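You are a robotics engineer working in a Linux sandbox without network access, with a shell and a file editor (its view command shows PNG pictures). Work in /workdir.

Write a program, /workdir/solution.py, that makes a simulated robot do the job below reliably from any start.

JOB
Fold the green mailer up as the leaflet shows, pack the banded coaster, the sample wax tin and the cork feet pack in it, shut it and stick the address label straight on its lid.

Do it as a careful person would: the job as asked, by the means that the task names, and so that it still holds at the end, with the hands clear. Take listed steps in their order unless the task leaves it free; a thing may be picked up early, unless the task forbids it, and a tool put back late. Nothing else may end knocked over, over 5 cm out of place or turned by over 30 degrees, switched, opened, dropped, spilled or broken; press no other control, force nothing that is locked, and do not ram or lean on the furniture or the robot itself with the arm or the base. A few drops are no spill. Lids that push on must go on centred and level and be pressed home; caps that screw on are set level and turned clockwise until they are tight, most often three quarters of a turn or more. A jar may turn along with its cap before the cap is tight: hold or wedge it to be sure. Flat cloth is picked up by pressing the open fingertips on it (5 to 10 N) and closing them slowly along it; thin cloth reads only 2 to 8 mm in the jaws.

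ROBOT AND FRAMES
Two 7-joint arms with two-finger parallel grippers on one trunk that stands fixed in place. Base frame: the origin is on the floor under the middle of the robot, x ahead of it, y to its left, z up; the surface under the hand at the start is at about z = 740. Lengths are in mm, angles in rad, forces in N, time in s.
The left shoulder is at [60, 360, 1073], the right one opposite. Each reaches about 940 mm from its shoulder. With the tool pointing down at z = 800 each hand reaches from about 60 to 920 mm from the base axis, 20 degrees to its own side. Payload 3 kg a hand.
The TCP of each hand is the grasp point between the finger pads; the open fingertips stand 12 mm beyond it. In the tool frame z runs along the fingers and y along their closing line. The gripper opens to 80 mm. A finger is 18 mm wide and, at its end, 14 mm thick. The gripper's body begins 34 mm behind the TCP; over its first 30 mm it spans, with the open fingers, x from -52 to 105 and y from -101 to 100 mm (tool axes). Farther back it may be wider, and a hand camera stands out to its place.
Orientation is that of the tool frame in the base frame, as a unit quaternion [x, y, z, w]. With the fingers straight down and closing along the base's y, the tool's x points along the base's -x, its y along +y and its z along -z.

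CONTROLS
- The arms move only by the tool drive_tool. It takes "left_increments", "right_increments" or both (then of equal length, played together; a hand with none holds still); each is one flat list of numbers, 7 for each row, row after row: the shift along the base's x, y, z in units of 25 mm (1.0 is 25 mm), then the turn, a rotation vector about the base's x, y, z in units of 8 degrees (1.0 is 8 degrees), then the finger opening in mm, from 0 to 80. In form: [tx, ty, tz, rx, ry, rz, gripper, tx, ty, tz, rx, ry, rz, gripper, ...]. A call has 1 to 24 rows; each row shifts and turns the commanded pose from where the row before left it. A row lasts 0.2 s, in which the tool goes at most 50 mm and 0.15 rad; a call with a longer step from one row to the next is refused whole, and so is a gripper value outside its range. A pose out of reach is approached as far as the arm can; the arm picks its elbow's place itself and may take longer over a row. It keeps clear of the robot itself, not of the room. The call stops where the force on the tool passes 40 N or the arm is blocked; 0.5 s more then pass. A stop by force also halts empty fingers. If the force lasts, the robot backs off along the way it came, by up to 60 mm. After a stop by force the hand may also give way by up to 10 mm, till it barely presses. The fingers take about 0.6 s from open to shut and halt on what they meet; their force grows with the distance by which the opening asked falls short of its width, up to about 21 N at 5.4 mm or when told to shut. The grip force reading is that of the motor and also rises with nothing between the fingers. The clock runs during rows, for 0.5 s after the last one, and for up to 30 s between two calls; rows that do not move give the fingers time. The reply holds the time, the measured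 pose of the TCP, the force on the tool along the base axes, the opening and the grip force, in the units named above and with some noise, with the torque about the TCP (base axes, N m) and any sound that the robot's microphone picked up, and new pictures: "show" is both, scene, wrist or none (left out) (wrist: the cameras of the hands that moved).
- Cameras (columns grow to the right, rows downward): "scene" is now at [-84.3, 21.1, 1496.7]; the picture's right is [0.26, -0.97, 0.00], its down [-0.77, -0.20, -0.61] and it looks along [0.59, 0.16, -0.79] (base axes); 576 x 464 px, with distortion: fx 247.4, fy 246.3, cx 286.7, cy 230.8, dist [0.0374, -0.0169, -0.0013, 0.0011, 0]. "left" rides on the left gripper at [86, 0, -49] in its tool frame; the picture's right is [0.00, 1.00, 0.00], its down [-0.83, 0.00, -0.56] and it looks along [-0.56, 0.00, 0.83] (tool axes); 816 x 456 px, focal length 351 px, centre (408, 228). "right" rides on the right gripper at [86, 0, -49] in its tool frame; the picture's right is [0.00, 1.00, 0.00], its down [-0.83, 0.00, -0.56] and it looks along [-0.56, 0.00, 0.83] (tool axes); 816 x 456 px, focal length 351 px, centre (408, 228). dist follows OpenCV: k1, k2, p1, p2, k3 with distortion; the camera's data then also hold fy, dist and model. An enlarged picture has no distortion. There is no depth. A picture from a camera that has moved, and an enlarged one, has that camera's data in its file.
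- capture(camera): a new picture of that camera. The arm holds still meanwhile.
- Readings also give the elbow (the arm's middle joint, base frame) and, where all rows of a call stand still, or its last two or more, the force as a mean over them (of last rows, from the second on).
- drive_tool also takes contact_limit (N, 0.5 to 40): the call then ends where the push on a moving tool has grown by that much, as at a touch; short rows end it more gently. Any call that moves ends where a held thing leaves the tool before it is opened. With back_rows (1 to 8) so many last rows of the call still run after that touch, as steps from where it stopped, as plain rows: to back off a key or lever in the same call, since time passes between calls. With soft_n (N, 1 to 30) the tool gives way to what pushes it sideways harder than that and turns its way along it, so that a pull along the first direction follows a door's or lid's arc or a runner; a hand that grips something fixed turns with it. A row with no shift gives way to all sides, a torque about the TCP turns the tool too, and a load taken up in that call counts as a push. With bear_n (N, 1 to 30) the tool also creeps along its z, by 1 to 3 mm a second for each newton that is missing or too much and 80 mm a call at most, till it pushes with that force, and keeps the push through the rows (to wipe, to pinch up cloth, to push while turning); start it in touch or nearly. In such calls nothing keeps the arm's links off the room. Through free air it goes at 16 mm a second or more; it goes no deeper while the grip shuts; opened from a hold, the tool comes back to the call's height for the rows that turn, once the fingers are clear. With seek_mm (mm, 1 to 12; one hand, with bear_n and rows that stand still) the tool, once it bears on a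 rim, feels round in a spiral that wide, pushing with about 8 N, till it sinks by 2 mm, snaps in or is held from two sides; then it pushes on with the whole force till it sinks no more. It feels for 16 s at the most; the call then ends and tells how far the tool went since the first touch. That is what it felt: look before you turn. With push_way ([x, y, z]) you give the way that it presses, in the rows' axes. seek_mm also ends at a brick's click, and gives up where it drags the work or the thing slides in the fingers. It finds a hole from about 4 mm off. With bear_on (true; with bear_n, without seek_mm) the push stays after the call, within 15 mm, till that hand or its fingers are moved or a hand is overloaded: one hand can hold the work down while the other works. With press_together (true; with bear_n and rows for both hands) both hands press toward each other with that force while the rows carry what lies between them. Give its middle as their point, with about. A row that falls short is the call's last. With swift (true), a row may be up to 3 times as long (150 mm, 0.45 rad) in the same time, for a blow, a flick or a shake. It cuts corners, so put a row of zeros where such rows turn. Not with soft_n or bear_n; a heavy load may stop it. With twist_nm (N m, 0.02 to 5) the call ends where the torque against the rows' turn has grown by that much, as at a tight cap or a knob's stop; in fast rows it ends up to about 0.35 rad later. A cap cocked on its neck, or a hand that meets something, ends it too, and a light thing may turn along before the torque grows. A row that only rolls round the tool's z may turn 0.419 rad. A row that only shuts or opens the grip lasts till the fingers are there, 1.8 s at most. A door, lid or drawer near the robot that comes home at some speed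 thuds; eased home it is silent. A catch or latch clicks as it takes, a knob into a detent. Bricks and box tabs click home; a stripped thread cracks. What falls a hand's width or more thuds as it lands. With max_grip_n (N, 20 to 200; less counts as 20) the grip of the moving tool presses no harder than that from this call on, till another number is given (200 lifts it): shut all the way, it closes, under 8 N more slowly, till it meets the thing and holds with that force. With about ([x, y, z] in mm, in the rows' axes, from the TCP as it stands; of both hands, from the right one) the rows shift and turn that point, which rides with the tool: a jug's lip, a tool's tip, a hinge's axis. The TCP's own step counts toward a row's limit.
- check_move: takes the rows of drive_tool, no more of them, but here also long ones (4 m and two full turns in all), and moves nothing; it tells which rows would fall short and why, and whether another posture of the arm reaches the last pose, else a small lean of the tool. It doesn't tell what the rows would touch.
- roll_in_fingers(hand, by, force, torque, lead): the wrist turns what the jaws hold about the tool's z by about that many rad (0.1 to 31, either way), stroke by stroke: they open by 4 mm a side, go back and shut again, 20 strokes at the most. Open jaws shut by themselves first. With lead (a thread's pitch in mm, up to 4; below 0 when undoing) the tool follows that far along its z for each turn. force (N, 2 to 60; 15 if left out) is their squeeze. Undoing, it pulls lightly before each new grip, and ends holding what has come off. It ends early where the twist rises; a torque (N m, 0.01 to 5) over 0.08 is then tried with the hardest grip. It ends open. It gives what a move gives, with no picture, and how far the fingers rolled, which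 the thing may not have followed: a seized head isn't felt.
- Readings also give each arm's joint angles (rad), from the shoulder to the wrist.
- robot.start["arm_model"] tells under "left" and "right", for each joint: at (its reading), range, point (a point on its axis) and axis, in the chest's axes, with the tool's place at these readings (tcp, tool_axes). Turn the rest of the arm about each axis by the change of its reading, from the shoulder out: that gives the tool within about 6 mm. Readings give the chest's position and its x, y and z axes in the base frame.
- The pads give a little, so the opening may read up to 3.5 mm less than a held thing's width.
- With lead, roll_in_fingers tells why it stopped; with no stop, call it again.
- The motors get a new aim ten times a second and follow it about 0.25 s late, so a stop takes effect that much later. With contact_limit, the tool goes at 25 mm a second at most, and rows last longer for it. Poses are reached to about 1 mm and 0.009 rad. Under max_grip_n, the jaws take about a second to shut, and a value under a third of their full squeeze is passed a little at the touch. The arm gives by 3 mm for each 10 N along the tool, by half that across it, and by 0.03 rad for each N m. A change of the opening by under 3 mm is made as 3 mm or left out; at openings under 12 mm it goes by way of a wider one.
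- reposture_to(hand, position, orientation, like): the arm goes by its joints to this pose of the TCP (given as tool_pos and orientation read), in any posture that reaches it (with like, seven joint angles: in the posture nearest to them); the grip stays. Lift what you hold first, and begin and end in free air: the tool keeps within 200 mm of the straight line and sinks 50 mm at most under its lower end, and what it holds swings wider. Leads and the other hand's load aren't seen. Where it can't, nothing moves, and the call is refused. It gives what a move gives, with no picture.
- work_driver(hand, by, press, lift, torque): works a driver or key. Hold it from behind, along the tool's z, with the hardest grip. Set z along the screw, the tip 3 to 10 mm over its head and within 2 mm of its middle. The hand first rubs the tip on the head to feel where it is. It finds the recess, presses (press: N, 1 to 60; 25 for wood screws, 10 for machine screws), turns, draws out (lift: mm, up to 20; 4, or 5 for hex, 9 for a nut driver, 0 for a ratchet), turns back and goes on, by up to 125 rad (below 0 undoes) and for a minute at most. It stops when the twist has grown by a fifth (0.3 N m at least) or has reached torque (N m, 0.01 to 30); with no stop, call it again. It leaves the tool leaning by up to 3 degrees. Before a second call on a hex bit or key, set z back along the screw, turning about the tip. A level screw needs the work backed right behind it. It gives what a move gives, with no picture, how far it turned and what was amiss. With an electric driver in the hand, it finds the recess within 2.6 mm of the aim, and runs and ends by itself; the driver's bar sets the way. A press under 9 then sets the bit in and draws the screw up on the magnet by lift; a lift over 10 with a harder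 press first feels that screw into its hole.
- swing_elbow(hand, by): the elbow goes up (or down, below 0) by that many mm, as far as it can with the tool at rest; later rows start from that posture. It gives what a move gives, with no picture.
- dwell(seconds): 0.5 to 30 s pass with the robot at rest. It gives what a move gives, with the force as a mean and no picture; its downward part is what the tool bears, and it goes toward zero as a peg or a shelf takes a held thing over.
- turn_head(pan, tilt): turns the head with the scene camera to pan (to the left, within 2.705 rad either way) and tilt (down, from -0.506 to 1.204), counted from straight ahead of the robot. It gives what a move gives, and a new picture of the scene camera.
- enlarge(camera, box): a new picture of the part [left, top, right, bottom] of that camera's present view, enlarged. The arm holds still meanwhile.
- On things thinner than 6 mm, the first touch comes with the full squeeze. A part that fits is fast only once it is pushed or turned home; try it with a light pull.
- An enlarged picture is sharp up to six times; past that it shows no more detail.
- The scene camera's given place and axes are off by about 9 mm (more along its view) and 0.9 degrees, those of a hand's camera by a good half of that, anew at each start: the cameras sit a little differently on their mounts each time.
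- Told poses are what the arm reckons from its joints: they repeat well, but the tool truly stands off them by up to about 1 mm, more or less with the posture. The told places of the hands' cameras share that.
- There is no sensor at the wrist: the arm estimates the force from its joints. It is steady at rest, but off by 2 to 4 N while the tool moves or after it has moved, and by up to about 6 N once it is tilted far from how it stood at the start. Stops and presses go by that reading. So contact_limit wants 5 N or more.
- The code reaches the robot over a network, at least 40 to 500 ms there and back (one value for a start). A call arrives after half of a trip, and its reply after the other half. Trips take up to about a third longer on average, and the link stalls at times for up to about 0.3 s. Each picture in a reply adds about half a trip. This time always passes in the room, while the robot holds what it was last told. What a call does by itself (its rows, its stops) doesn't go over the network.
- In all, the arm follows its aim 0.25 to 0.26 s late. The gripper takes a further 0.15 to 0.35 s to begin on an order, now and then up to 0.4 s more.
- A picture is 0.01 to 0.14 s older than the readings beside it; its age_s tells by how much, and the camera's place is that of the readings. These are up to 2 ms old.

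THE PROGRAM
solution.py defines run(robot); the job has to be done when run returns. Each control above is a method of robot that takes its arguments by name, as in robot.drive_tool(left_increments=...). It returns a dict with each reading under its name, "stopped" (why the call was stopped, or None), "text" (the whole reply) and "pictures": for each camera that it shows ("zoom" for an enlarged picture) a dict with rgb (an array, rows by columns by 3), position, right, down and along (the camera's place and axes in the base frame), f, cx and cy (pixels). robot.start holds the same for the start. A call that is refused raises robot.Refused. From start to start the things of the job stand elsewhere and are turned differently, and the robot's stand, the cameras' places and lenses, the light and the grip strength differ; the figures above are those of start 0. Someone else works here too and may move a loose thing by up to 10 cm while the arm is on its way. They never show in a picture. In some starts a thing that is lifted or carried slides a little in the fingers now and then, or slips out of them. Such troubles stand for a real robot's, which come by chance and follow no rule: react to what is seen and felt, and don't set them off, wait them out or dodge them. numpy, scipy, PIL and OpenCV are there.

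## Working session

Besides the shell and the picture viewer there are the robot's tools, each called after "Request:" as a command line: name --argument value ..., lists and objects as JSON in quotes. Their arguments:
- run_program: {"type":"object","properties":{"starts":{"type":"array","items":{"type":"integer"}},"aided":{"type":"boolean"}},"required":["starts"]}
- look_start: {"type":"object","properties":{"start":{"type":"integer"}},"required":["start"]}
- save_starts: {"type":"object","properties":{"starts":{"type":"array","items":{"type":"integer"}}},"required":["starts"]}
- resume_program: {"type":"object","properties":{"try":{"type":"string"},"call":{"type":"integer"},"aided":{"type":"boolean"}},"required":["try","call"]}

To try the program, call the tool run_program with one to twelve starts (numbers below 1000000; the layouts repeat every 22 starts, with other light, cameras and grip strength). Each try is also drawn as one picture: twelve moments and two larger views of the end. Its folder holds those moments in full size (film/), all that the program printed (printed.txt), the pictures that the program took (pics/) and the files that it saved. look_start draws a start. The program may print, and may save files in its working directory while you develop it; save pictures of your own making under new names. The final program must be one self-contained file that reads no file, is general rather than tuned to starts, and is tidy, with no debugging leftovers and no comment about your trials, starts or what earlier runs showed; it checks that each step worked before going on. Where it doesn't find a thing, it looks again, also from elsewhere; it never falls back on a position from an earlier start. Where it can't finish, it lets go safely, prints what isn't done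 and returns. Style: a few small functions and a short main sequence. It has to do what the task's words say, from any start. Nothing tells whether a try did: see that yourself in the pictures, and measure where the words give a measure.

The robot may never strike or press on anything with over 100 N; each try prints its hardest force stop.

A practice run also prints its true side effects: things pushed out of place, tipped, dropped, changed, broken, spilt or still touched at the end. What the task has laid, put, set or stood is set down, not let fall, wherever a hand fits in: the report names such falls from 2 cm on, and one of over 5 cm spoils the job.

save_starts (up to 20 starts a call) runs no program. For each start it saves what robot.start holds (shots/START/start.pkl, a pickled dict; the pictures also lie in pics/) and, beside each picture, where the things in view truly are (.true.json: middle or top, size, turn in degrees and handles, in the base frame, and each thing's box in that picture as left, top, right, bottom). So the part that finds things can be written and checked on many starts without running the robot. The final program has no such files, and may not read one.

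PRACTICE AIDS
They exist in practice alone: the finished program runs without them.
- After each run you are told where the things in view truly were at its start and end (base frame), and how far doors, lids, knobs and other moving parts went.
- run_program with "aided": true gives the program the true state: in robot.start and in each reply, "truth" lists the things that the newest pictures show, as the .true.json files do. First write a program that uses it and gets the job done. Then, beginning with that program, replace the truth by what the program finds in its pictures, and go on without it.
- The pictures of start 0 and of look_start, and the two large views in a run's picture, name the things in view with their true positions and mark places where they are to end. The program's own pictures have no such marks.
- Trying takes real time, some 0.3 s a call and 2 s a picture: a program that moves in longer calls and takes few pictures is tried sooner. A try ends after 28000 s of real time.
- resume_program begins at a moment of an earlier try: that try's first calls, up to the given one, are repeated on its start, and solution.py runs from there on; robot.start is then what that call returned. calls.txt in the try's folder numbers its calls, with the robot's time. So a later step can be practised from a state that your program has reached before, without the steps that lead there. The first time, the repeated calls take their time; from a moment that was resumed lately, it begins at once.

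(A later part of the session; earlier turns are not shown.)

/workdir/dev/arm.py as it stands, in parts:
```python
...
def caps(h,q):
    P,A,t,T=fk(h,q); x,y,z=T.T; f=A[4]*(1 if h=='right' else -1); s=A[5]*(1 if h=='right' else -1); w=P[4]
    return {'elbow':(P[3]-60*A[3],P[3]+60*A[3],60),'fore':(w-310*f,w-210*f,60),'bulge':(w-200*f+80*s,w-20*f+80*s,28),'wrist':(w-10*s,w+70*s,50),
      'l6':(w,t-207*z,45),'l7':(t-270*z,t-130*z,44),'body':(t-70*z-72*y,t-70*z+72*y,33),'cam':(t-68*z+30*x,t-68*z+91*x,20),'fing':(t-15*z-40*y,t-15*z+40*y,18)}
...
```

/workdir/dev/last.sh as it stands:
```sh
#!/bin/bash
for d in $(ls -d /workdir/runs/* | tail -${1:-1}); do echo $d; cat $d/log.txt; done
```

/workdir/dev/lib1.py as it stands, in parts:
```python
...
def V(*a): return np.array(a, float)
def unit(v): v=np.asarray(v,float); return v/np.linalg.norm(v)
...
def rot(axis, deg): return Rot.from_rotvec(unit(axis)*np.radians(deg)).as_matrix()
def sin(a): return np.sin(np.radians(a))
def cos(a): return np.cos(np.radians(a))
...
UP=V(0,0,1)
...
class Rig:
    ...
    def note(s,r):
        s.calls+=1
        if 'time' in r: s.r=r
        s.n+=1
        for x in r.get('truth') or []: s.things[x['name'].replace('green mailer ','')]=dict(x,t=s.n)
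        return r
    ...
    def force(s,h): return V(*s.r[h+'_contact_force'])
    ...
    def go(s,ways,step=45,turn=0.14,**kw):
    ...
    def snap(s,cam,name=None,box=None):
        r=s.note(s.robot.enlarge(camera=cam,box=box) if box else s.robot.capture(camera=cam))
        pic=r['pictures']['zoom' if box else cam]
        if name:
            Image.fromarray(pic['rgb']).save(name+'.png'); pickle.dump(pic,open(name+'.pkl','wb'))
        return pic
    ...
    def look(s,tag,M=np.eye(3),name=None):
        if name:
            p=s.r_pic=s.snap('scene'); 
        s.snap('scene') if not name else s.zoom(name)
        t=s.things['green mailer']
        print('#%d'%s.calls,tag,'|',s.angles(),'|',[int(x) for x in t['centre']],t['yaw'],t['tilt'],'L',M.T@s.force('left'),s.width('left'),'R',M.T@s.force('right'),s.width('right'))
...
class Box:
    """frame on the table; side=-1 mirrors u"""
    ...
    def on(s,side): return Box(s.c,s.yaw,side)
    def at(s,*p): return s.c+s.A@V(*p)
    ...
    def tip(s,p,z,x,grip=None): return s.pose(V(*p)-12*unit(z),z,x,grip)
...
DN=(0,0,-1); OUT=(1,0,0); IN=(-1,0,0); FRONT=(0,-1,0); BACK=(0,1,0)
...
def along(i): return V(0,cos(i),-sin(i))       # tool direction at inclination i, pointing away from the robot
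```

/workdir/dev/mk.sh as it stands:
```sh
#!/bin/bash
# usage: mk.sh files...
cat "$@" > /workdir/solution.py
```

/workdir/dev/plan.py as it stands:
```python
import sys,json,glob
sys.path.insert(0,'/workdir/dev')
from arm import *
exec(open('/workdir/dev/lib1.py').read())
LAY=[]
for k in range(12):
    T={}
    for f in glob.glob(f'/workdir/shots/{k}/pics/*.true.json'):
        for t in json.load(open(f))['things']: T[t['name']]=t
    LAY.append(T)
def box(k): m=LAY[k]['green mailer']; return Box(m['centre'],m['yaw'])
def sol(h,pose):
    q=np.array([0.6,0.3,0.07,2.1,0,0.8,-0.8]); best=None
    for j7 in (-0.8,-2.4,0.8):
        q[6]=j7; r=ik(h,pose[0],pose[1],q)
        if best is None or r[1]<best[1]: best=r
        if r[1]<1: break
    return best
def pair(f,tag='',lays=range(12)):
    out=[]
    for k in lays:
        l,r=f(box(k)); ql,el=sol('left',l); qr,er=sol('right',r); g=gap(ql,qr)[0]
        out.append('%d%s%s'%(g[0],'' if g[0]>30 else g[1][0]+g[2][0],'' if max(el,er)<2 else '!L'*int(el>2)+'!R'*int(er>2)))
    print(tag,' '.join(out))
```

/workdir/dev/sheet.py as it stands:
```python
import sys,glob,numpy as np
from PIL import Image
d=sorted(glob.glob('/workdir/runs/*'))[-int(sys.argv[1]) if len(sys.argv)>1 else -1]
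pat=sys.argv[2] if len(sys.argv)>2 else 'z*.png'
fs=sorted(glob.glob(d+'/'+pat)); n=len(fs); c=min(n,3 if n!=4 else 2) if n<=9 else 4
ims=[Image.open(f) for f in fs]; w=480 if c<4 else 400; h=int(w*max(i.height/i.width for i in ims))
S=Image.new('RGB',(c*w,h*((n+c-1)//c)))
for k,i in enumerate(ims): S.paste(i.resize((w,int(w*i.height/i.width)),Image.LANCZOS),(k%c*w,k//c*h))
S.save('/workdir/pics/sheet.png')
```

```bash
cd /workdir; ls -la pics; cat dev/rect.py; cat dev/cal.py | head -60
```

```text
total 16156
drwxr-xr-x 2 agent agent    4096 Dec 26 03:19 .
drwxr-xr-x 7 agent agent    4096 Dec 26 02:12 ..
-rw-r--r-- 1 agent agent 2629640 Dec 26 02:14 a.png
-rw-r--r-- 1 agent agent 2558361 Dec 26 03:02 lay.png
-rw-r--r-- 1 agent agent 2337823 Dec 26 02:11 leaf.png
-rw-r--r-- 1 agent agent 4339365 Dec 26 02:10 m_scene.png
-rw-r--r-- 1 agent agent 1251033 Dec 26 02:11 oth.png
-rw-r--r-- 1 agent agent 2488192 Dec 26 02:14 rect.png
-rw-r--r-- 1 agent agent  913800 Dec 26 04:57 sheet.png
import numpy as np, cv2, pickle
def project(pic,P):
    d=P-pic['position']; z=d@pic['along']
    return np.stack([pic['cx']+pic['f']*(d@pic['right'])/z, pic['cy']+pic.get('fy',pic['f'])*(d@pic['down'])/z],-1)
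def rectify(pic,o,ex,ey,xs,ys):
    X,Y=np.meshgrid(xs,ys); P=o+X[...,None]*ex+Y[...,None]*ey
    uv=project(pic,P).astype(np.float32)
    return cv2.remap(pic['rgb'],uv[...,0]-0.5,uv[...,1]-0.5,cv2.INTER_CUBIC)
def main(g):
    g.strict=False; rng=np.random.default_rng(1); out=[]
    def rp(side,c):
        lean=rot((1,0,0),side*rng.uniform(-8,40))@rot((0,1,0),rng.uniform(-25,25))
        a=rng.uniform(0,180); x=V(-cos(a),-side*sin(a),0)
        return c,lean@frame(DN,x)
    home=lambda s:(V(400,-s*300,1050),frame(DN,(0,-s,0)),70)
    for k in range(70):
        g.go({1:[home(1)],-1:[home(-1)]})
        s=1 if k%2 else -1
        c=V(rng.uniform(380,480),rng.uniform(-30,100),rng.uniform(960,1030))
        r=g.go({-s:[rp(-s,c)]})
        d=V(rng.uniform(-150,150),0,rng.uniform(-60,100))
        p,R=rp(s,c+d+V(0,-s*300,0))
        r=g.go({s:[(p,R)]})
        if 'other arm' not in r['text']: r=g.go({s:[(c+d+V(0,s*30,0),R)]},step=15)
        if 'other arm' in r['text'] or r['stopped']: out.append((r['left_joint angles'],r['right_joint angles'],r['stopped'],r['left_grip_width']))
        g.cmd={h:g.pose(h) for h in HANDS}
        p,R=g.pose(HAND[s]); g.go({s:[(p+V(0,-s*120,0),R)]})
        pickle.dump(out,open('cal.pkl','wb'))
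```

View /workdir/pics/rect.png

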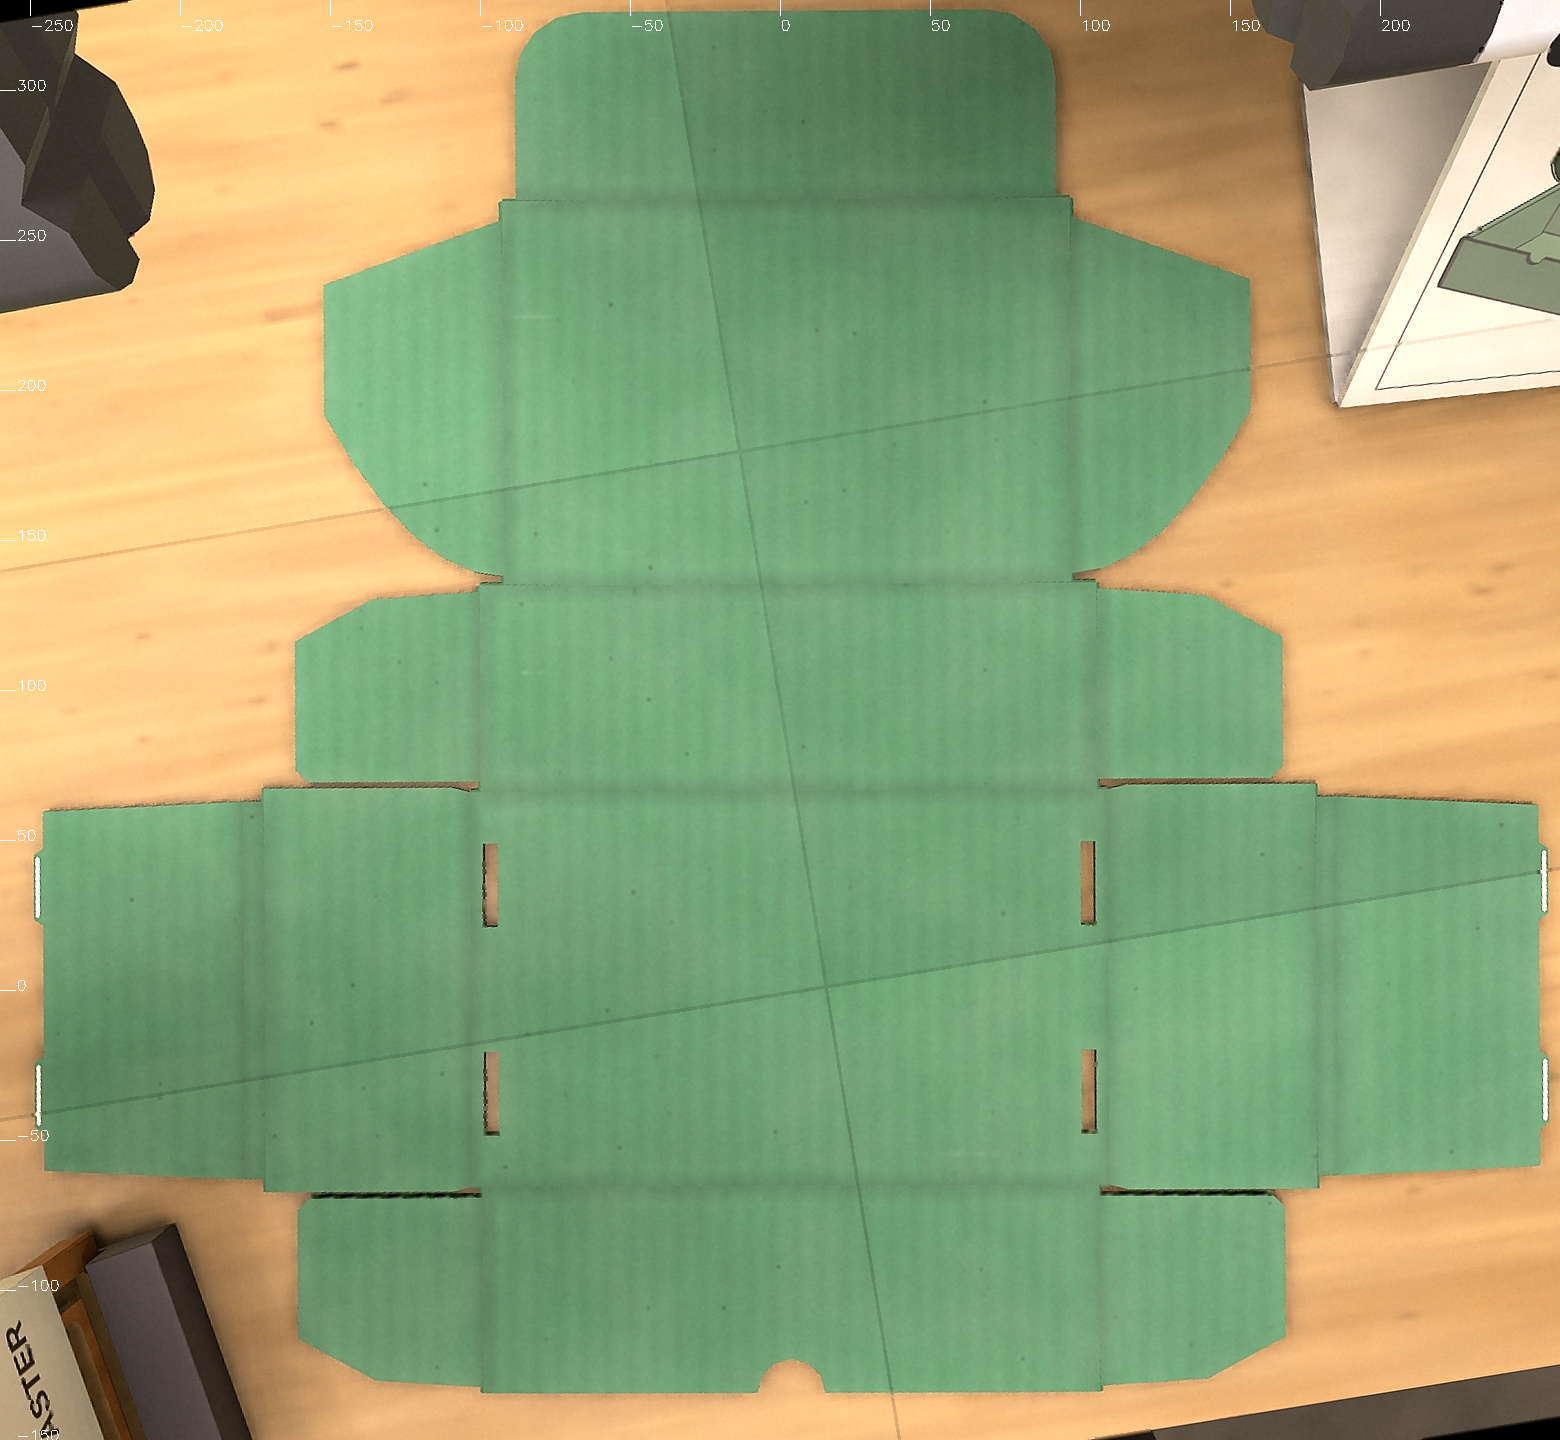

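```bash
cd /workdir; cat > dev/geo.py <<'E'
exec(open('/workdir/dev/plan.py').read())
from matplotlib.path import Path if False else None
E
cat > dev/geo.py <<'E'
exec(open('/workdir/dev/plan.py').read())
def fill(poly,step=5):
    P=np.array(poly,float); pts=[]
    for a,b in zip(P,np.roll(P,-1,0)):
        n=int(np.linalg.norm(b-a)/3)+1; pts+=[a+(b-a)*k/n for k in range(n)]
    c=P.astype(np.float32)
    pts+=[(x,y) for x in np.arange(P[:,0].min(),P[:,0].max(),step) for y in np.arange(P[:,1].min(),P[:,1].max(),step) if cv2.pointPolygonTest(c,(x,y),False)>0]
    return np.c_[np.array(pts),np.full(len(pts),1.45)]
def rect(u0,u1,v0,v1): return [(u0,v0),(u1,v0),(u1,v1),(u0,v1)]
# name: parent, pivot, axis, outline
PAN={'base':(None,None,None,rect(-103,103,-63.8,63.8)),
 'FW':('base',(0,-63.8),(-1,0),rect(-100.5,100.5,-130.2,-63.8)),'BW':('base',(0,63.8),(1,0),rect(-100.5,100.5,63.8,131.7)),
 'L':('BW',(0,131.7),(1,0),rect(-92.3,92.3,131.7,256.1)),'T':('L',(0,256.1),(1,0),[(-87.5,256),(87.5,256),(87.5,298),(80,312),(66,317.5),(-66,317.5),(-80,312),(-87.5,298)])}
for s,k in ((1,'R'),(-1,'L')):
    m=lambda P:[(s*u,v) for u,v in P]; ear=[(99.8,67.5),(157,67.5),(159.8,70.5),(159.8,113),(135,126),(99.8,128.5)]
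    PAN[k+'FE']=('FW',(s*99.8,0),(0,-s),m([(u,-v) for u,v in ear])); PAN[k+'BE']=('BW',(s*99.8,0),(0,-s),m(ear))
    PAN[k+'OW']=('base',(s*103.2,0),(0,-s),m(rect(103.2,170.2,-65.5,65.5))); PAN[k+'WT']=(k+'OW',(s*170.2,0),(0,-s),m(rect(170.2,177.2,-61.5,61.5)))
    PAN[k+'IW']=(k+'WT',(s*177.2,0),(0,-s),m([(177.2,-61.5),(243.5,-58.5),(243.5,58.5),(177.2,61.5)]))
    PAN[k+'W']=('L',(s*92.2,0),(0,-s),m([(92.2,134),(105,137),(120,146),(135,163),(150,188),(150,229),(92.2,250)]))
PTS={k:fill(p[3]) for k,p in PAN.items()}
def xf(k,A):
    par,piv,ax,_=PAN[k]
    if par is None: return np.eye(3),np.zeros(3)
    R,t=xf(par,A); Q=rot((*ax,0),A.get(k,0)); p=V(*piv,1.45); return R@Q,t+R@(p-Q@p)
def card(A): return {k:PTS[k]@xf(k,A)[0].T+xf(k,A)[1] for k in PAN}
def parts(w):
    B={'f+':(-9,9,w/2,w/2+14,-10,12),'f-':(-9,9,-w/2-14,-w/2,-10,12),'F+':(-10,10,w/2,w/2+24,-36,-10),'F-':(-10,10,-w/2-24,-w/2,-36,-10),
       'body':(-23,23,-101,101,-60,-35),'Body':(-31,31,-101,101,-103,-60),'block':(-53,-30,-17,17,-86,-47),'cam':(30,110,-15,15,-88,-49)}
    return B
def sdf(P,pose):
    L=(P-pose[0])@pose[1]; out={}
    for k,b in parts(pose[2] or 0).items():
        b=np.array(b,float); d=np.maximum(b[::2]-L,L-b[1::2]); out[k]=np.linalg.norm(np.maximum(d,0),axis=1)+np.minimum(d.max(1),0)
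    d=np.c_[np.hypot(L[:,0],L[:,1])-44,np.maximum(L[:,2]+103,-270-L[:,2])]; out['l7']=np.linalg.norm(np.maximum(d,0),axis=1)+np.minimum(d.max(1),0)
    return out
def near(A,pose,lim=8,skip=()):
    """pose in the box frame"""
    out=[]
    for k,P in card(A).items():
        if k in skip: continue
        d=min((v.min()-1.45,n) for n,v in sdf(P,pose).items())
        if d[0]<lim: out.append('%s/%s %.0f'%(k,d[1],d[0]))
    return out
def corners(pose):
    return np.array([pose[0]+pose[1]@V(x,y,z) for b in parts(pose[2] or 0).values() for x in b[:2] for y in b[2:4] for z in b[4:]])
O=Box((0,0),0); O.c=V(0,0,0)
def solid(t,tent=False):
    a,b,c=t['size']; R=rot(UP,t['yaw']); z0,z1=t['foot_top_z']
    g=np.array([(x,y,z) for x in np.linspace(-a/2,a/2,int(a/10)+2) for y in np.linspace(-b/2,b/2,int(b/10)+2) for z in np.linspace(0,z1-z0,int((z1-z0)/10)+2)])
    if tent: g=g[abs(abs(g[:,1])-(b/2)*(1-g[:,2]/c))<6]
    return g@R.T+V(*t['centre'][:2],z0)
def clutter(k):
    T=LAY[k]; C={}
    if 'mailer leaflet' in T: C['leaf']=solid(T['mailer leaflet'],True)
    if 'coaster stand' in T: s=T['coaster stand']; C['coas']=np.r_[solid(s),solid(dict(s,size=[16,96,99],foot_top_z=[740,839]))]
    for n in ('sample wax tin','cork feet pack'):
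        if n in T: C[n[:4]]=solid(T[n])
    for n,t in T.items():
        if 'feeder' in n: C['feed']=solid(t)
    if 'address label' in T: C['label']=solid(dict(T['address label'],size=[110,140,75],foot_top_z=[740,816]))
    return C
CL=[clutter(k) for k in range(12)]
def room(h,f,tag=''):
    """f(box)->pose; least distance of the hand and wrist to the clutter, per layout"""
    out=[]
    for k in range(12):
        pose=f(box(k)); q,e=sol(h,pose); K=caps(h,q); best=(999,'')
        for n,P in CL[k].items():
            best=min(best,(min(v.min() for v in sdf(P,pose).values()),n))
            for c in ('fore','bulge','wrist','l6'):
                a,b,r=K[c]; s=np.clip((P-a)@(b-a)/((b-a)@(b-a)),0,1)[:,None]; best=min(best,(np.linalg.norm(P-a-s*(b-a),axis=1).min()-r,n+c[0].upper()))
        out.append('%d%s%s'%(best[0],best[1] if best[0]<25 else '','!'*int(e>2)))
    print(tag,' '.join(out))
E
cat > /tmp/p.py <<'E'
exec(open('/workdir/dev/geo.py').read())
print([ (n,t['size']) for n,t in LAY[0].items() if 'size' in t])
for k in range(12):
    b=box(k); print(k,b.yaw,{n:(np.round(((P-b.c)@b.M)[:,:2].min(0)).tolist(),np.round(((P-b.c)@b.M)[:,:2].max(0)).tolist()) for n,P in CL[k].items() if n in('leaf','coas','label')}, 'ridge',np.round(min(((CL[k]['leaf']-b.c)@b.M)[CL[k]['leaf'][:,2]>1000].tolist())))
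E
python3 /tmp/p.py
```

```text
[('green mailer', [206.0, 128.0, 3.0]), ('banded coaster', [95.0, 95.0, 12.0]), ('green mailer inside', [162.0, 101.0]), ('sample wax tin', [44.0, 44.0, 16.0]), ('cork feet pack', [70.0, 36.0, 16.0]), ('address label', [76.0, 114.0, 0.0]), ('coaster stand', [60.0, 80.0, 16.0])]Traceback (most recent call last):
  File "/tmp/p.py", line 4, in <module>
    b=box(k); print(k,b.yaw,{n:(np.round(((P-b.c)@b.M)[:,:2].min(0)).tolist(),np.round(((P-b.c)@b.M)[:,:2].max(0)).tolist()) for n,P in CL[k].items() if n in('leaf','coas','label')}, 'ridge',np.round(min(((CL[k]['leaf']-b.c)@b.M)[CL[k]['leaf'][:,2]>1000].tolist())))
                                                                                                                                                                                                              ~~~~~^^^^^^^^
KeyError: 'leaf'
```

```bash
cd /workdir; cat > /tmp/p.py <<'E'
exec(open('/workdir/dev/geo.py').read())
for k in range(12):
    b=box(k); T=LAY[k]; t=T.get('mailer leaflet'); l=T.get('address label'); c=T.get('coaster stand')
    print(k,b.c[:2],b.yaw,'leaf',t and (t['centre'],t['yaw']),'label',l and (l['centre'],l['yaw']),'stand',c and (c['centre'],c['yaw']))
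E
python3 /tmp/p.py; grep -l leaflet shots/*/pics/*.true.json | head -30
```

```text
0 [469. 180.] -64.0 leaf None label ([408.0, -210.0, 815.0], -100.0) stand ([320.0, 432.0, 748.0], -54.0)
1 [410.  85.] -99.0 leaf ([650.0, -335.0, 873.0], -94.0) label ([426.0, -325.0, 815.0], -77.0) stand ([322.0, 318.0, 748.0], -80.0)
2 [491.  54.] -98.0 leaf None label ([445.0, -299.0, 815.0], -97.0) stand ([525.0, 348.0, 748.0], -113.0)
3 [497. -46.] -65.0 leaf None label ([555.0, -417.0, 815.0], -112.0) stand ([434.0, 243.0, 748.0], -110.0)
4 [387.  52.] -81.0 leaf None label ([443.0, -343.0, 815.0], -120.0) stand ([392.0, 388.0, 748.0], -64.0)
5 [ 527. -107.] -69.0 leaf None label ([499.0, -471.0, 815.0], -102.0) stand ([553.0, 321.0, 748.0], -91.0)
6 [411.  77.] -110.0 leaf None label ([445.0, -346.0, 815.0], -95.0) stand ([441.0, 392.0, 748.0], -77.0)
7 [489.  59.] -64.0 leaf None label ([499.0, -302.0, 815.0], -59.0) stand ([512.0, 380.0, 748.0], -91.0)
8 [521. -11.] -75.0 leaf ([757.0, -406.0, 873.0], -93.0) label ([443.0, -394.0, 815.0], -124.0) stand ([477.0, 285.0, 748.0], -102.0)
9 [404.  36.] -80.0 leaf None label ([516.0, -325.0, 815.0], -77.0) stand ([400.0, 398.0, 748.0], -97.0)
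10 [556. -48.] -72.0 leaf None label ([527.0, -386.0, 815.0], -78.0) stand ([490.0, 275.0, 748.0], -84.0)
11 [512. -67.] -75.0 leaf None label ([531.0, -405.0, 815.0], -114.0) stand ([560.0, 291.0, 748.0], -66.0)
shots/1/pics/000_left.true.json
shots/1/pics/000_right.true.json
shots/1/pics/000_scene.true.json
shots/8/pics/000_left.true.json
shots/8/pics/000_right.true.json
shots/8/pics/000_scene.true.json
```

```bash
cd /workdir; python3 - <<'E'
s=open('dev/geo.py').read()
s=s.replace("""    if 'mailer leaflet' in T: C['leaf']=solid(T['mailer leaflet'],True)
""","""    if 'mailer leaflet' not in T:
        c=box(k).at(*{0:(257,-10),2:(172,150),3:(257,120),4:(232,180),5:(177,110),6:(157,190),7:(212,60),9:(210,185),10:(192,105),11:(227,210)}[k],0)+V(96,-210,0)
        T['mailer leaflet']=dict(centre=c,size=[420,193,265],yaw=-90,foot_top_z=[740,1005])
    C['leaf']=solid(T['mailer leaflet'],True)
""")
open('dev/geo.py','w').write(s)
E
cat > /tmp/p.py <<'E'
exec(open('/workdir/dev/geo.py').read())
import itertools
def ori(a,b,psi):
    z=-unit(V(np.tan(np.radians(a)),np.tan(np.radians(b)),1)); return z,V(cos(psi),-sin(psi),0)   # psi 0: camera outward, 90: toward the robot
def earpose(b,wall,th,h,r,a,bk,psi,sg=1):
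    w=V(0,sg*cos(wall),sin(wall)); f=V(0,-sg*sin(wall),cos(wall)); e=V(1,0,0)*cos(th)+f*sin(th); n=V(1,0,0)*sin(th)-f*cos(th)
    z,x=ori(a,bk,psi)
    return b.tip(V(99.8,sg*63.8,1.45)+h*w+r*e+15*n,z,x,0)
res=[]
for a,bk,p0,p1,h,r in itertools.product((0,10,20,30),(-15,0,15),(0,45,90,135),(0,45,90,135),(35,),(50,)):
    worst=(99,'')
    for th in (-10,15,40,65,90,120):
        t=np.clip(th/90,0,1); pose=earpose(O,63,th,h,r,a,bk,p0+(p1-p0)*t)
        for bw in (63,):
            C=card(dict(BW=bw,FW=88,RBE=max(th,0),RFE=90))
            for k in ('RW','L','BW','RBE','RFE','FW'):
                for n,v in sdf(C[k],pose).items():
                    if k=='RBE' and n[0] in 'fF': continue
                    worst=min(worst,(round(v.min()-1.45),k+'/'+n+str(th)))
    res.append((worst,a,bk,p0,p1,h,r))
for a in (0,10,20,30):
    for r in sorted([r for r in res if r[1]==a],reverse=True)[:5]: print(r)
E
time python3 /tmp/p.py
```

```text
((-12, 'RW/block-10'), 0, -15, 90, 135, 35, 50)
((-12, 'RW/block-10'), 0, -15, 90, 90, 35, 50)
((-12, 'RW/block-10'), 0, -15, 90, 45, 35, 50)
((-12, 'RW/block-10'), 0, -15, 90, 0, 35, 50)
((-12, 'RW/block-10'), 0, -15, 45, 135, 35, 50)
((-6, 'RW/block-10'), 10, -15, 90, 135, 35, 50)
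((-6, 'RW/block-10'), 10, -15, 90, 90, 35, 50)
((-6, 'RW/block-10'), 10, -15, 90, 45, 35, 50)
((-6, 'RW/block-10'), 10, -15, 90, 0, 35, 50)
((-10, 'RW/Body-10'), 10, 0, 45, 45, 35, 50)
((-5, 'RW/body-10'), 20, -15, 90, 135, 35, 50)
((-5, 'RW/body-10'), 20, -15, 90, 90, 35, 50)
((-5, 'RW/body-10'), 20, -15, 90, 45, 35, 50)
((-5, 'RW/body-10'), 20, -15, 90, 0, 35, 50)
((-6, 'RW/block-10'), 20, 0, 0, 135, 35, 50)
((4, 'RW/Body-10'), 30, -15, 0, 135, 35, 50)
((4, 'RW/Body-10'), 30, -15, 0, 90, 35, 50)
((4, 'RW/Body-10'), 30, -15, 0, 45, 35, 50)
((0, 'RW/block-10'), 30, 0, 45, 135, 35, 50)
((0, 'RW/block-10'), 30, 0, 45, 45, 35, 50)
real	0m4.157s
user	0m4.329s
sys	0m0.032s
```

```bash
cd /workdir; cat >> dev/geo.py <<'E'
def ori(a,b,psi):
    z=-unit(V(np.tan(np.radians(a)),np.tan(np.radians(b)),1)); return z,V(cos(psi),-sin(psi),0)   # psi 0: camera outward, 90: toward the robot
def shifted(b,du,dv): return Box(b.at(du,dv,0),b.yaw)
E
cat > /tmp/p.py <<'E'
exec(open('/workdir/dev/geo.py').read())
def earpose(b,wall,th,h,r,a,bk,psi,sg=1):
    w=V(0,sg*cos(wall),sin(wall)); f=V(0,-sg*sin(wall),cos(wall)); e=V(1,0,0)*cos(th)+f*sin(th); n=V(1,0,0)*sin(th)-f*cos(th)
    z,x=ori(a,bk,psi)
    return b.tip(V(99.8,sg*63.8,1.45)+h*w+r*e+15*n,z,x,0)
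def fw(b,u): return b.pose((u,-63.8,58.5),DN,OUT,0)
for a,bk,psi,h,r in ((25,-15,0,35,54),(20,-20,20,40,54),(20,-25,0,40,54),(15,-30,0,40,54),(15,-25,90,40,54)):
  print('==',a,bk,psi,h,r)
  for th in (-10,20,45):
    print(th,near(dict(BW=63,FW=88,RBE=max(th,0),RFE=90),earpose(O,63,th,h,r,a,bk,psi)))
  for sh in ((0,0),(0,-50)):
    room('right',lambda b:earpose(shifted(b,*sh),63,-10,h,r,a,bk,psi),sh)
  room('left',lambda b:earpose(b.on(-1),63,-10,h,r,a,bk,psi),'left')
  pair(lambda b:(fw(b.on(-1),70),earpose(b,63,120,h,r,a,bk,psi)),'pairR')
  pair(lambda b:(earpose(b.on(-1),63,120,h,r,a,bk,psi),fw(b,70)),'pairL')
E
time python3 /tmp/p.py
```

```text
== 25 -15 0 35 54
-10 ['RBE/F+ -8', 'RW/Body 2']
20 ['RBE/f+ -5', 'RW/Body 6']
45 ['RBE/f+ -1', 'RW/body -3']
(0, 0) 0leaf 22leaf -6leaf 7leaf 37 -19leaf 32 -13leaf -7leaf 25 -16leaf 54
(0, -50) 7leaf 57 8label 50 48 -1leaf 72! -7leaf 9leaf 28 5leaf 27
left 11cork 54 30 -13coas 32 24samp 91 10coas -4coas 42 16coasW 26
pairR 53 123 57 60 70 62 123 53 55 69 54 60
pairL 123 74 63 118 75 103 73 123 123 74 123 123
== 20 -20 20 40 54
-10 ['RBE/F+ -5', 'RW/block 2']
20 ['RBE/f+ -8']
45 ['RBE/f+ -3']
(0, 0) 17leaf 32 2leaf 29 29 -18leaf 40 -13leaf -12leaf 28 -18leaf 47
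(0, -50) -10leaf 77 16label 46 37 0leaf 82 -8leaf 2leaf 36 1leaf 16feed
left 18coas 56 0coas 0coas 35 34 80 28 -4coas 52 28 46
pairR 32 93 93 41 93 42 93 29lw 32 50 31 41
pairL 93 50 46 93 93 93 49 88 90 93 28ww 55
== 20 -25 0 40 54
-10 ['RBE/F+ -6', 'RW/Body -7']
20 ['RBE/f+ -6', 'RW/body -2']
45 ['RBE/f+ -2', 'RW/body 3']
(0, 0) 32 41 11leaf 19leaf 52 -8leaf 48 -13leaf -2leaf 32 -5leaf 55
(0, -50) -2leaf 68 14label 60 45 16leaf 83 -3leaf 27 35 19leaf 27
left 22coasW! 46 24coas -12coas 37! 34 91 20coas! -6coas 50! 23coas 31
pairR 24lw 115 82 46 115 46 115 36 43 115 39 46
pairL 98!L 115 115 101 100!L 94 48 115 70 108!L 110 115
== 15 -30 0 40 54
-10 ['RBE/F+ -6', 'RW/Body -12']
20 ['RBE/f+ -7', 'RW/body -7']
45 ['RBE/f+ -2']
(0, 0) 32 52 19leaf 32 69 -1leaf 57 -14leaf 3leaf 39 2leaf 25
(0, -50) -8leaf 77 21label 70 44! 26 91 4leaf 40 42! 26 27
left 31! 14coasW 15coas -11coas 39! 41 33 27 -8coas 57! 29 39
pairR 102 102 102 102 101 25lw 91 102 102 101 102 102
pairL 102 101!L 102 75 102 68 102 94 102 102 84 91
== 15 -25 90 40 54
-10 ['L/body 5', 'RBE/F+ -7', 'RW/body 0']
20 ['RBE/f+ -8']
45 ['RBE/f+ -5']
(0, 0) 10leaf 60 30 23leaf 66 -2leaf 77 -19leaf 1leaf 47 0leaf 49
(0, -50) -2leaf 79 30 62 42 32 92 3leaf 37 49 24feed 21feed
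left 20coas! 60 3coas -11coas 40! 28 82 27 -5coas 61! 34 42
pairR 19lw 29ww 22ww 27lw 42 27lw 42 11lw 21lw 42 16lw 27lw
pairL 42 42 27wl 42 42 48!L 32 32 12ww 42 22ww!L -5ww
real	0m3.870s
user	0m4.016s
sys	0m0.040s
```

```bash
cd /workdir; cat >> dev/lib1.py <<'E'
def ori(a,b,psi):
    z=-unit(V(np.tan(np.radians(a)),np.tan(np.radians(b)),1)); return z,V(cos(psi),-sin(psi),0)   # psi 0: camera outward, 90: toward the robot
def earpose(b,wall,th,h,r,a,bk,psi,sg=1,off=15,up=0):
    w=V(0,sg*cos(wall),sin(wall)); f=V(0,-sg*sin(wall),cos(wall)); e=V(1,0,0)*cos(th)+f*sin(th); n=V(1,0,0)*sin(th)-f*cos(th)
    z,x=ori(a,bk,psi)
    return b.tip(V(99.8,sg*63.8,1.45)+h*w+r*e+off*n-up*z,z,x,0)
BH=V(0,63.8,1.45)
def wall_grip(b,u,incl,tilt=0,grip=0,dv=0,dz=0):
    hinge=BH-127.6*along(tilt)+V(u,dv,dz)
    return b.pose(hinge-57*along(incl),along(incl),OUT,grip)
E
cat > dev/i1.py <<'E'
def main(g):
    b=Box((412,83),-99); S=1; H=-1; M=b.M; U=45; h=b.on(H)
    def st(tag,name=None): g.look(tag,M,name)
    g.go({S:[wall_grip(b,U,i,0,dz=0) for i in (100,110,120,124)]},step=11); st('FW'); g.note(g.robot.dwell(seconds=20))
    g.go({S:[wall_grip(b,U,i,0,dz=0) for i in (110,100,88)]},step=11); st('FW')
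    F=lambda th,r=40,up=0,off=15: earpose(h,88,th,42,r,0,0,0,-1,off,up)
    g.go({H:[F(-10,35,100)]}); g.go({H:[F(-10,35)]},step=20); st('front')
    for th in (30,60,90,120):
        g.go({H:[F(th-15,off=16),F(th,45,off=14)]},step=10); st(th)
    g.go({H:[F(100),F(75),F(75,up=80)]},step=15); st('rel','front')
    B=lambda th,psi=0,up=0,a=27: earpose(h,63,th,35,52,a,-15,psi,1,15,up)
    g.go({H:[B(-25,up=130)]}); g.go({H:[B(-25)]},step=20); st('back','b0')
    for th,psi,a in ((0,0,27),(30,10,27),(60,35,22),(90,55,15),(120,60,15)):
        g.go({H:[B(th,psi,a=a)]},step=10); st(th,'b%d'%th if th in (30,120) else None)
    g.go({H:[B(100,60,a=15),B(70,50,a=15),B(70,50,80,15)]},step=15); st('rel')
    g.go({H:[h.pose((250,0,250),DN,FRONT)]}); st('rel','back')
E
dev/mk.sh dev/lib1.py dev/i1.py
```

```text
(no output)
```

Request:
resume_program --try "040_start1" --call 99 --aided true

```text
start 1: the program ran to its end; ended at 142 s after 41 calls; force stops 0; side effects: pk box front is still touched; picture: runs/042_start1/film.png
truly, at the start (base frame, mm): green mailer middle [410.0, 85.0, 741.0], turned -99.0 degrees; banded coaster middle [322.0, 318.0, 791.0], turned -90.0 degrees; green mailer inside top [414.0, 84.0, 743.0], turned -99.0 degrees; sample wax tin middle [341.0, 425.0, 748.0], turned -175.0 degrees; cork feet pack middle [503.0, 432.0, 748.0], turned 126.0 degrees; address label middle [426.0, -325.0, 815.0], turned -77.0 degrees; green mailer left inner wall middle [443.0, 292.0, 741.0], turned to 0.0 degrees (shut 90.0, open 0.0); green mailer left wall top middle [437.0, 257.0, 741.0], turned to 0.0 degrees (shut 90.0, open 0.0); coaster stand middle [322.0, 318.0, 748.0], turned -80.0 degrees; green mailer tuck flap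 middle [693.0, 40.0, 741.0], turned to -0.0 degrees (shut 90.0, open 0.0); green mailer right lid wing middle [584.0, -61.0, 741.0], turned to 0.0 degrees (shut 90.0, open 0.0); green mailer left outer wall middle [432.0, 220.0, 741.0], turned to 0.0 degrees (shut 90.0, open 0.0); green mailer lid middle [601.0, 55.0, 741.0], turned to -0.0 degrees (shut 90.0, open 0.0); green mailer left front ear middle [335.0, 227.0, 741.0], turned to -0.0 degrees (shut 90.0, open 0.0); green mailer left back ear middle [525.0, 197.0, 741.0], turned to 0.0 degrees (shut 90.0, open 0.0); mailer leaflet middle [650.0, -335.0, 873.0], turned -94.0 degrees
truly, at the end (base frame, mm): green mailer middle [412.0, 82.0, 742.0], turned -99.0 degrees; banded coaster middle [322.0, 318.0, 791.0], turned -90.0 degrees; green mailer inside top [415.0, 81.0, 743.0], turned -99.0 degrees; sample wax tin middle [341.0, 425.0, 748.0], turned -175.0 degrees; cork feet pack middle [503.0, 432.0, 748.0], turned 126.0 degrees; address label middle [426.0, -325.0, 815.0], turned -77.0 degrees; green mailer front wall middle [347.0, 92.0, 775.0], turned to 87.6 degrees (shut 90.0, open 0.0); green mailer right front ear middle [327.0, -35.0, 774.0], turned to 0.0 degrees (shut 90.0, open 0.0); green mailer right outer wall middle [390.0, -53.0, 742.0], turned to 0.2 degrees (shut 90.0, open 0.0); green mailer back wall middle [486.0, 70.0, 773.0], turned to 70.7 degrees (shut 90.0, open 0.0); green mailer right wall top middle [384.0, -90.0, 742.0], turned to -0.0 degrees (shut 90.0, open 0.0); green mailer left front ear middle [390.0, 200.0, 775.0], turned to 61.7 degrees (shut 90.0, open 0.0); green mailer right inner wall middle [379.0, -126.0, 742.0], turned to -0.0 degrees (shut 90.0, open 0.0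); green mailer lid middle [518.0, 65.0, 863.0], turned to -0.1 degrees (shut 90.0, open 0.0); green mailer left back ear middle [479.0, 186.0, 780.0], turned to 62.5 degrees (shut 90.0, open 0.0); green mailer right lid wing middle [499.0, -51.0, 864.0], turned to 0.6 degrees (shut 90.0, open 0.0)
truly, parts that move: green mailer left inner wall turns from 90 (shut) to 0 (open) degrees: 0 at the start, 0 to 0 on the way, -0 at the end; green mailer left wall top turns from 90 (shut) to 0 (open) degrees: 0 at the start, 0 to 0 on the way, -0 at the end; green mailer tuck flap turns from 90 (shut) to 0 (open) degrees: -0 at the start, -0 to 0.1 on the way, 0.1 at the end; green mailer right lid wing turns from 90 (shut) to 0 (open) degrees: 0 at the start, 0 to 0.6 on the way, 0.6 at the end; green mailer left outer wall turns from 90 (shut) to 0 (open) degrees: 0 at the start, -0.8 to 0.8 on the way, 0.6 at the end; green mailer lid turns from 90 (shut) to 0 (open) degrees: -0 at the start, -0.1 to 0.7 on the way, -0.1 at the end; green mailer left front ear turns from 90 (shut) to 0 (open) degrees: -0 at the start, -0 to 123 on the way, 61.7 at the end; green mailer left back ear turns from 90 (shut) to 0 (open) degrees: 0 at the start, -5.8 to 123.2 on the way, 62.5 at the end
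```

```bash
cd /workdir; dev/last.sh; python3 dev/sheet.py
```

```text
/workdir/runs/042_start1
#3 FW | BW=63 FW=123 | [412, 82, 742] -99.0 0 L [ 0.1  1.  -1.4] 80.0 R [ 1.  -2.2  4.2] 2.5
#6 FW | BW=65 FW=88 | [411, 82, 742] -99.0 1 L [-0.1  0.2 -0.5] 80.0 R [-0.6  0.7  0.6] 2.5
#9 front | BW=66 FW=88 | [412, 82, 742] -99.0 0 L [-0.3  0.2  0.9] 0.0 R [1.3 0.3 2.7] 2.5
#11 30 | BW=66 FW=88 LFE=32 | [412, 81, 742] -100.0 0 L [ 0.  -2.2  1.1] 0.0 R [0.6 1.  2.2] 2.5
#13 60 | BW=66 FW=88 LFE=60 | [412, 81, 742] -100.0 0 L [-0.6 -2.  -1.3] 0.0 R [ 1.4 -1.2  3.3] 2.5
#15 90 | BW=66 FW=88 LFE=85 | [412, 81, 742] -100.0 0 L [-0.6 -1.6 -0.2] 0.0 R [ 1.4 -0.3  3.2] 2.5
#17 120 | BW=66 FW=88 LFE=123 | [412, 81, 742] -99.0 0 L [-1.5 -0.4 -0.6] 0.0 R [ 2.5 -0.5  1.9] 2.5
#20 rel | BW=66 FW=88 LFE=62 | [412, 82, 742] -99.0 0 L [-0.5 -0.8 -0.5] 0.0 R [0.6 0.4 2.6] 2.4
SHORT left [6.7 5.  7.4] 1 [ 0.3  0.5 -0.   2.3  1.5  0.4 -2.9]
#24 back | BW=53 FW=90 LBE=-6 | [407, 80, 742] -99.0 0 L [-11.6  11.7  17.1] 0.0 R [ 5.8 -7.3  4.6] 2.5
#26 0 | BW=72 FW=89 LBE=9 LFE=62 LLW=-2 LOW=1 | [408, 80, 742] -99.0 0 L [-4.3  0.3  6.2] 0.0 R [ 6.4 -3.4  5.2] 2.5
#29 30 | BW=84 FW=88 LBE=20 LFE=62 LLW=-2 | [411, 82, 742] -99.0 0 L [-1.3  0.8 -0.7] 0.0 R [ 2.7 -0.3  1.7] 2.5
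#31 60 | BW=79 FW=90 LBE=50 LFE=62 LLW=-2 | [411, 82, 744] -99.0 2 L [-1.7 -1.6 -1.1] 0.0 R [-0.2 -0.8  1.3] 2.4
#33 90 | BW=75 FW=90 LBE=91 LFE=62 LLW=-2 | [411, 82, 744] -99.0 1 L [-4.   0.4 -1.3] 0.0 R [ 2.1 -0.6  0.9] 2.4
#36 120 | BW=74 FW=88 LBE=123 LFE=62 LLW=-2 | [411, 82, 742] -99.0 0 L [-1.9 -0.7  0.2] 0.0 R [ 2.1 -0.7  2. ] 2.4
#38 rel | BW=71 FW=88 LBE=62 LFE=62 LLW=-2 | [411, 82, 742] -99.0 0 L [-0.6 -1.  -0.9] 0.0 R [-0.7  0.7  1.3] 2.4
#41 rel | BW=71 FW=88 LBE=62 LFE=62 | [411, 82, 742] -99.0 0 L [ 0.1 -1.1  0.1] 0.0 R [ 0.9 -1.2  1.6] 2.4
```

View /workdir/pics/sheet.png

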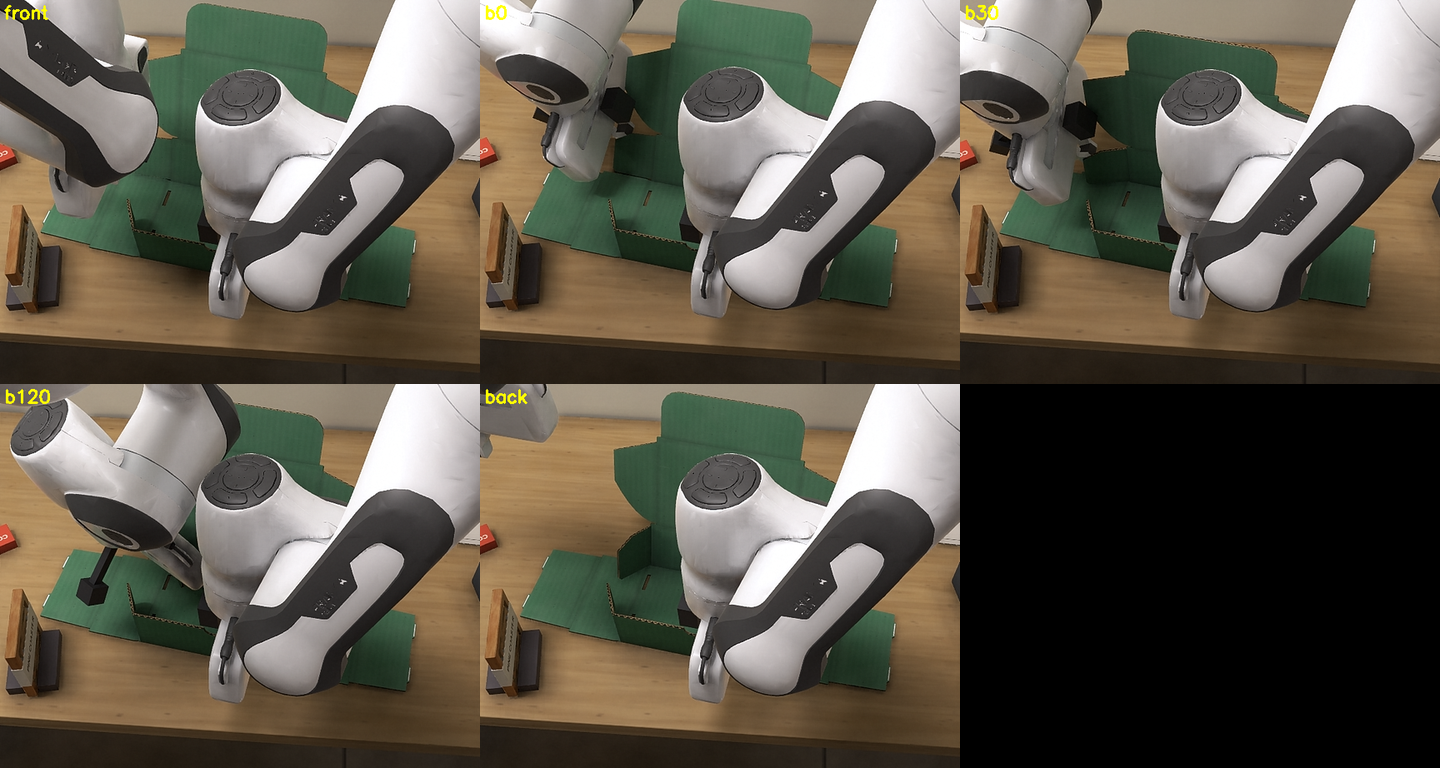

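```bash
cd /workdir; cat > dev/i2.py <<'E'
def main(g):
    b=Box((412,82),-99); S=1; H=-1; M=b.M; U=45; h=b.on(H)
    def st(tag,name=None): g.look(tag,M,name)
    def ang(): g.snap('scene'); return g.things['left front ear']['now'], g.n-g.things['left front ear']['t']
    F=lambda th,r=45,up=0,off=14: earpose(h,88,th,42,r,0,0,30,-1,off,up)
    g.go({H:[F(45,up=100)]}); g.go({H:[F(45)]},step=20)
    for to,hold in ((123,0),(123,3),(123,10),(123,30),(130,0),(136,0),(136,10),(140,0),(144,10),(148,30)):
        g.go({H:[F(t) for t in np.linspace(70,to,5)]},step=15); a=ang(); f=M.T@g.force('left')
        if hold: g.note(g.robot.dwell(seconds=hold))
        g.go({H:[F(t) for t in np.linspace(to,55,5)[1:]]},step=15); print(to,hold,a,f,ang())
    g.go({H:[F(55,up=100),h.pose((250,0,250),DN,FRONT)]}); st('end')
E
dev/mk.sh dev/lib1.py dev/i2.py; tail -4 runs/042_start1/calls.txt
```

```text
137 139.6 s capture
138 141.5 s drive_tool
139 141.6 s capture
140 141.8 s enlarge
```

Request:
resume_program --try "042_start1" --call 138 --aided true

```text
start 1: the program ran to its end; ended at 284 s after 51 calls; force stops 0; side effects: pk box front is still touched; picture: runs/043_start1/film.png
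truly, at the start (base frame, mm): green mailer middle [410.0, 85.0, 741.0], turned -99.0 degrees; banded coaster middle [322.0, 318.0, 791.0], turned -90.0 degrees; green mailer inside top [414.0, 84.0, 743.0], turned -99.0 degrees; sample wax tin middle [341.0, 425.0, 748.0], turned -175.0 degrees; cork feet pack middle [503.0, 432.0, 748.0], turned 126.0 degrees; address label middle [426.0, -325.0, 815.0], turned -77.0 degrees; green mailer left inner wall middle [443.0, 292.0, 741.0], turned to 0.0 degrees (shut 90.0, open 0.0); green mailer left wall top middle [437.0, 257.0, 741.0], turned to 0.0 degrees (shut 90.0, open 0.0); coaster stand middle [322.0, 318.0, 748.0], turned -80.0 degrees; green mailer tuck flap middle [693.0, 40.0, 741.0], turned to -0.0 degrees (shut 90.0, open 0.0); green mailer right lid wing middle [584.0, -61.0, 741.0], turned to 0.0 degrees (shut 90.0, open 0.0); green mailer left outer wall middle [432.0, 220.0, 741.0], turned to 0.0 degrees (shut 90.0, open 0.0); green mailer lid middle [601.0, 55.0, 741.0], turned to -0.0 degrees (shut 90.0, open 0.0); green mailer left front ear middle [335.0, 227.0, 741.0], turned to -0.0 degrees (shut 90.0, open 0.0); green mailer left back ear middle [525.0, 197.0, 741.0], turned to 0.0 degrees (shut 90.0, open 0.0); mailer leaflet middle [650.0, -335.0, 873.0], turned -94.0 degrees
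truly, at the end (base frame, mm): green mailer middle [412.0, 82.0, 742.0], turned -99.0 degrees; banded coaster middle [322.0, 318.0, 791.0], turned -90.0 degrees; green mailer inside top [416.0, 82.0, 743.0], turned -99.0 degrees; sample wax tin middle [341.0, 425.0, 748.0], turned -175.0 degrees; cork feet pack middle [503.0, 432.0, 748.0], turned 126.0 degrees; address label middle [426.0, -325.0, 815.0], turned -77.0 degrees; green mailer front wall middle [347.0, 92.0, 775.0], turned to 87.5 degrees (shut 90.0, open 0.0); green mailer right front ear middle [327.0, -35.0, 774.0], turned to 0.0 degrees (shut 90.0, open 0.0); green mailer right outer wall middle [390.0, -53.0, 742.0], turned to 0.1 degrees (shut 90.0, open 0.0); green mailer left front ear middle [391.0, 187.0, 776.0], turned to 88.9 degrees (shut 90.0, open 0.0); green mailer back wall middle [486.0, 70.0, 773.0], turned to 70.5 degrees (shut 90.0, open 0.0); green mailer right wall top middle [385.0, -90.0, 742.0], turned to -0.0 degrees (shut 90.0, open 0.0); green mailer right inner wall middle [379.0, -126.0, 742.0], turned to -0.0 degrees (shut 90.0, open 0.0); green mailer lid middle [518.0, 65.0, 863.0], turned to -0.2 degrees (shut 90.0, open 0.0); green mailer left back ear middle [479.0, 186.0, 780.0], turned to 62.3 degrees (shut 90.0, open 0.0); green mailer right lid wing middle [500.0, -50.0, 864.0], turned to 0.5 degrees (shut 90.0, open 0.0)
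truly, parts that move: green mailer left inner wall turns from 90 (shut) to 0 (open) degrees: 0 at the start, 0 to 0 on the way, -0 at the end; green mailer left wall top turns from 90 (shut) to 0 (open) degrees: 0 at the start, 0 to 0 on the way, -0 at the end; green mailer tuck flap turns from 90 (shut) to 0 (open) degrees: -0 at the start, -0 to -0 on the way, -0 at the end; green mailer right lid wing turns from 90 (shut) to 0 (open) degrees: 0 at the start, 0 to 0.6 on the way, 0.5 at the end; green mailer left outer wall turns from 90 (shut) to 0 (open) degrees: 0 at the start, 0 to 0.8 on the way, 0.3 at the end; green mailer lid turns from 90 (shut) to 0 (open) degrees: -0 at the start, -0.2 to -0 on the way, -0.2 at the end; green mailer left front ear turns from 90 (shut) to 0 (open) degrees: -0 at the start, -0 to 149 on the way, 88.9 at the end; green mailer left back ear turns from 90 (shut) to 0 (open) degrees: 0 at the start, -5.8 to 123.2 on the way, 62.3 at the end
```

```bash
cd /workdir; dev/last.sh
```

```text
/workdir/runs/043_start1
123 0 (126.4, 1) [-1.  -0.8  0.1] (126.4, 3)
123 3 (126.4, 5) [-2.7 -0.  -0.4] (72.3, 0)
123 10 (126.3, 1) [-1.9 -1.  -1.2] (74.7, 0)
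123 30 (126.7, 1) [-0.9 -0.7  0. ] (74.7, 0)
130 0 (132.5, 1) [-0.7 -0.4  0.1] (75.4, 0)
136 0 (138.1, 1) [-2.4  0.4  0.5] (77.6, 0)
136 10 (137.5, 1) [-0.5  0.3  0.6] (81.7, 0)
140 0 (140.9, 1) [-1.2 -0.9  0.7] (81.5, 0)
144 10 (144.2, 1) [-1.9  1.  -0.7] (85.8, 0)
148 30 (149.0, 1) [ 0.1 -0.3 -0.8] (88.9, 0)
#51 end | BW=70 FW=88 LBE=62 LFE=89 | [412, 82, 742] -99.0 0 L [-0.5 -0.6 -1.1] 0.0 R [-1.1  0.9  2.3] 2.5
```

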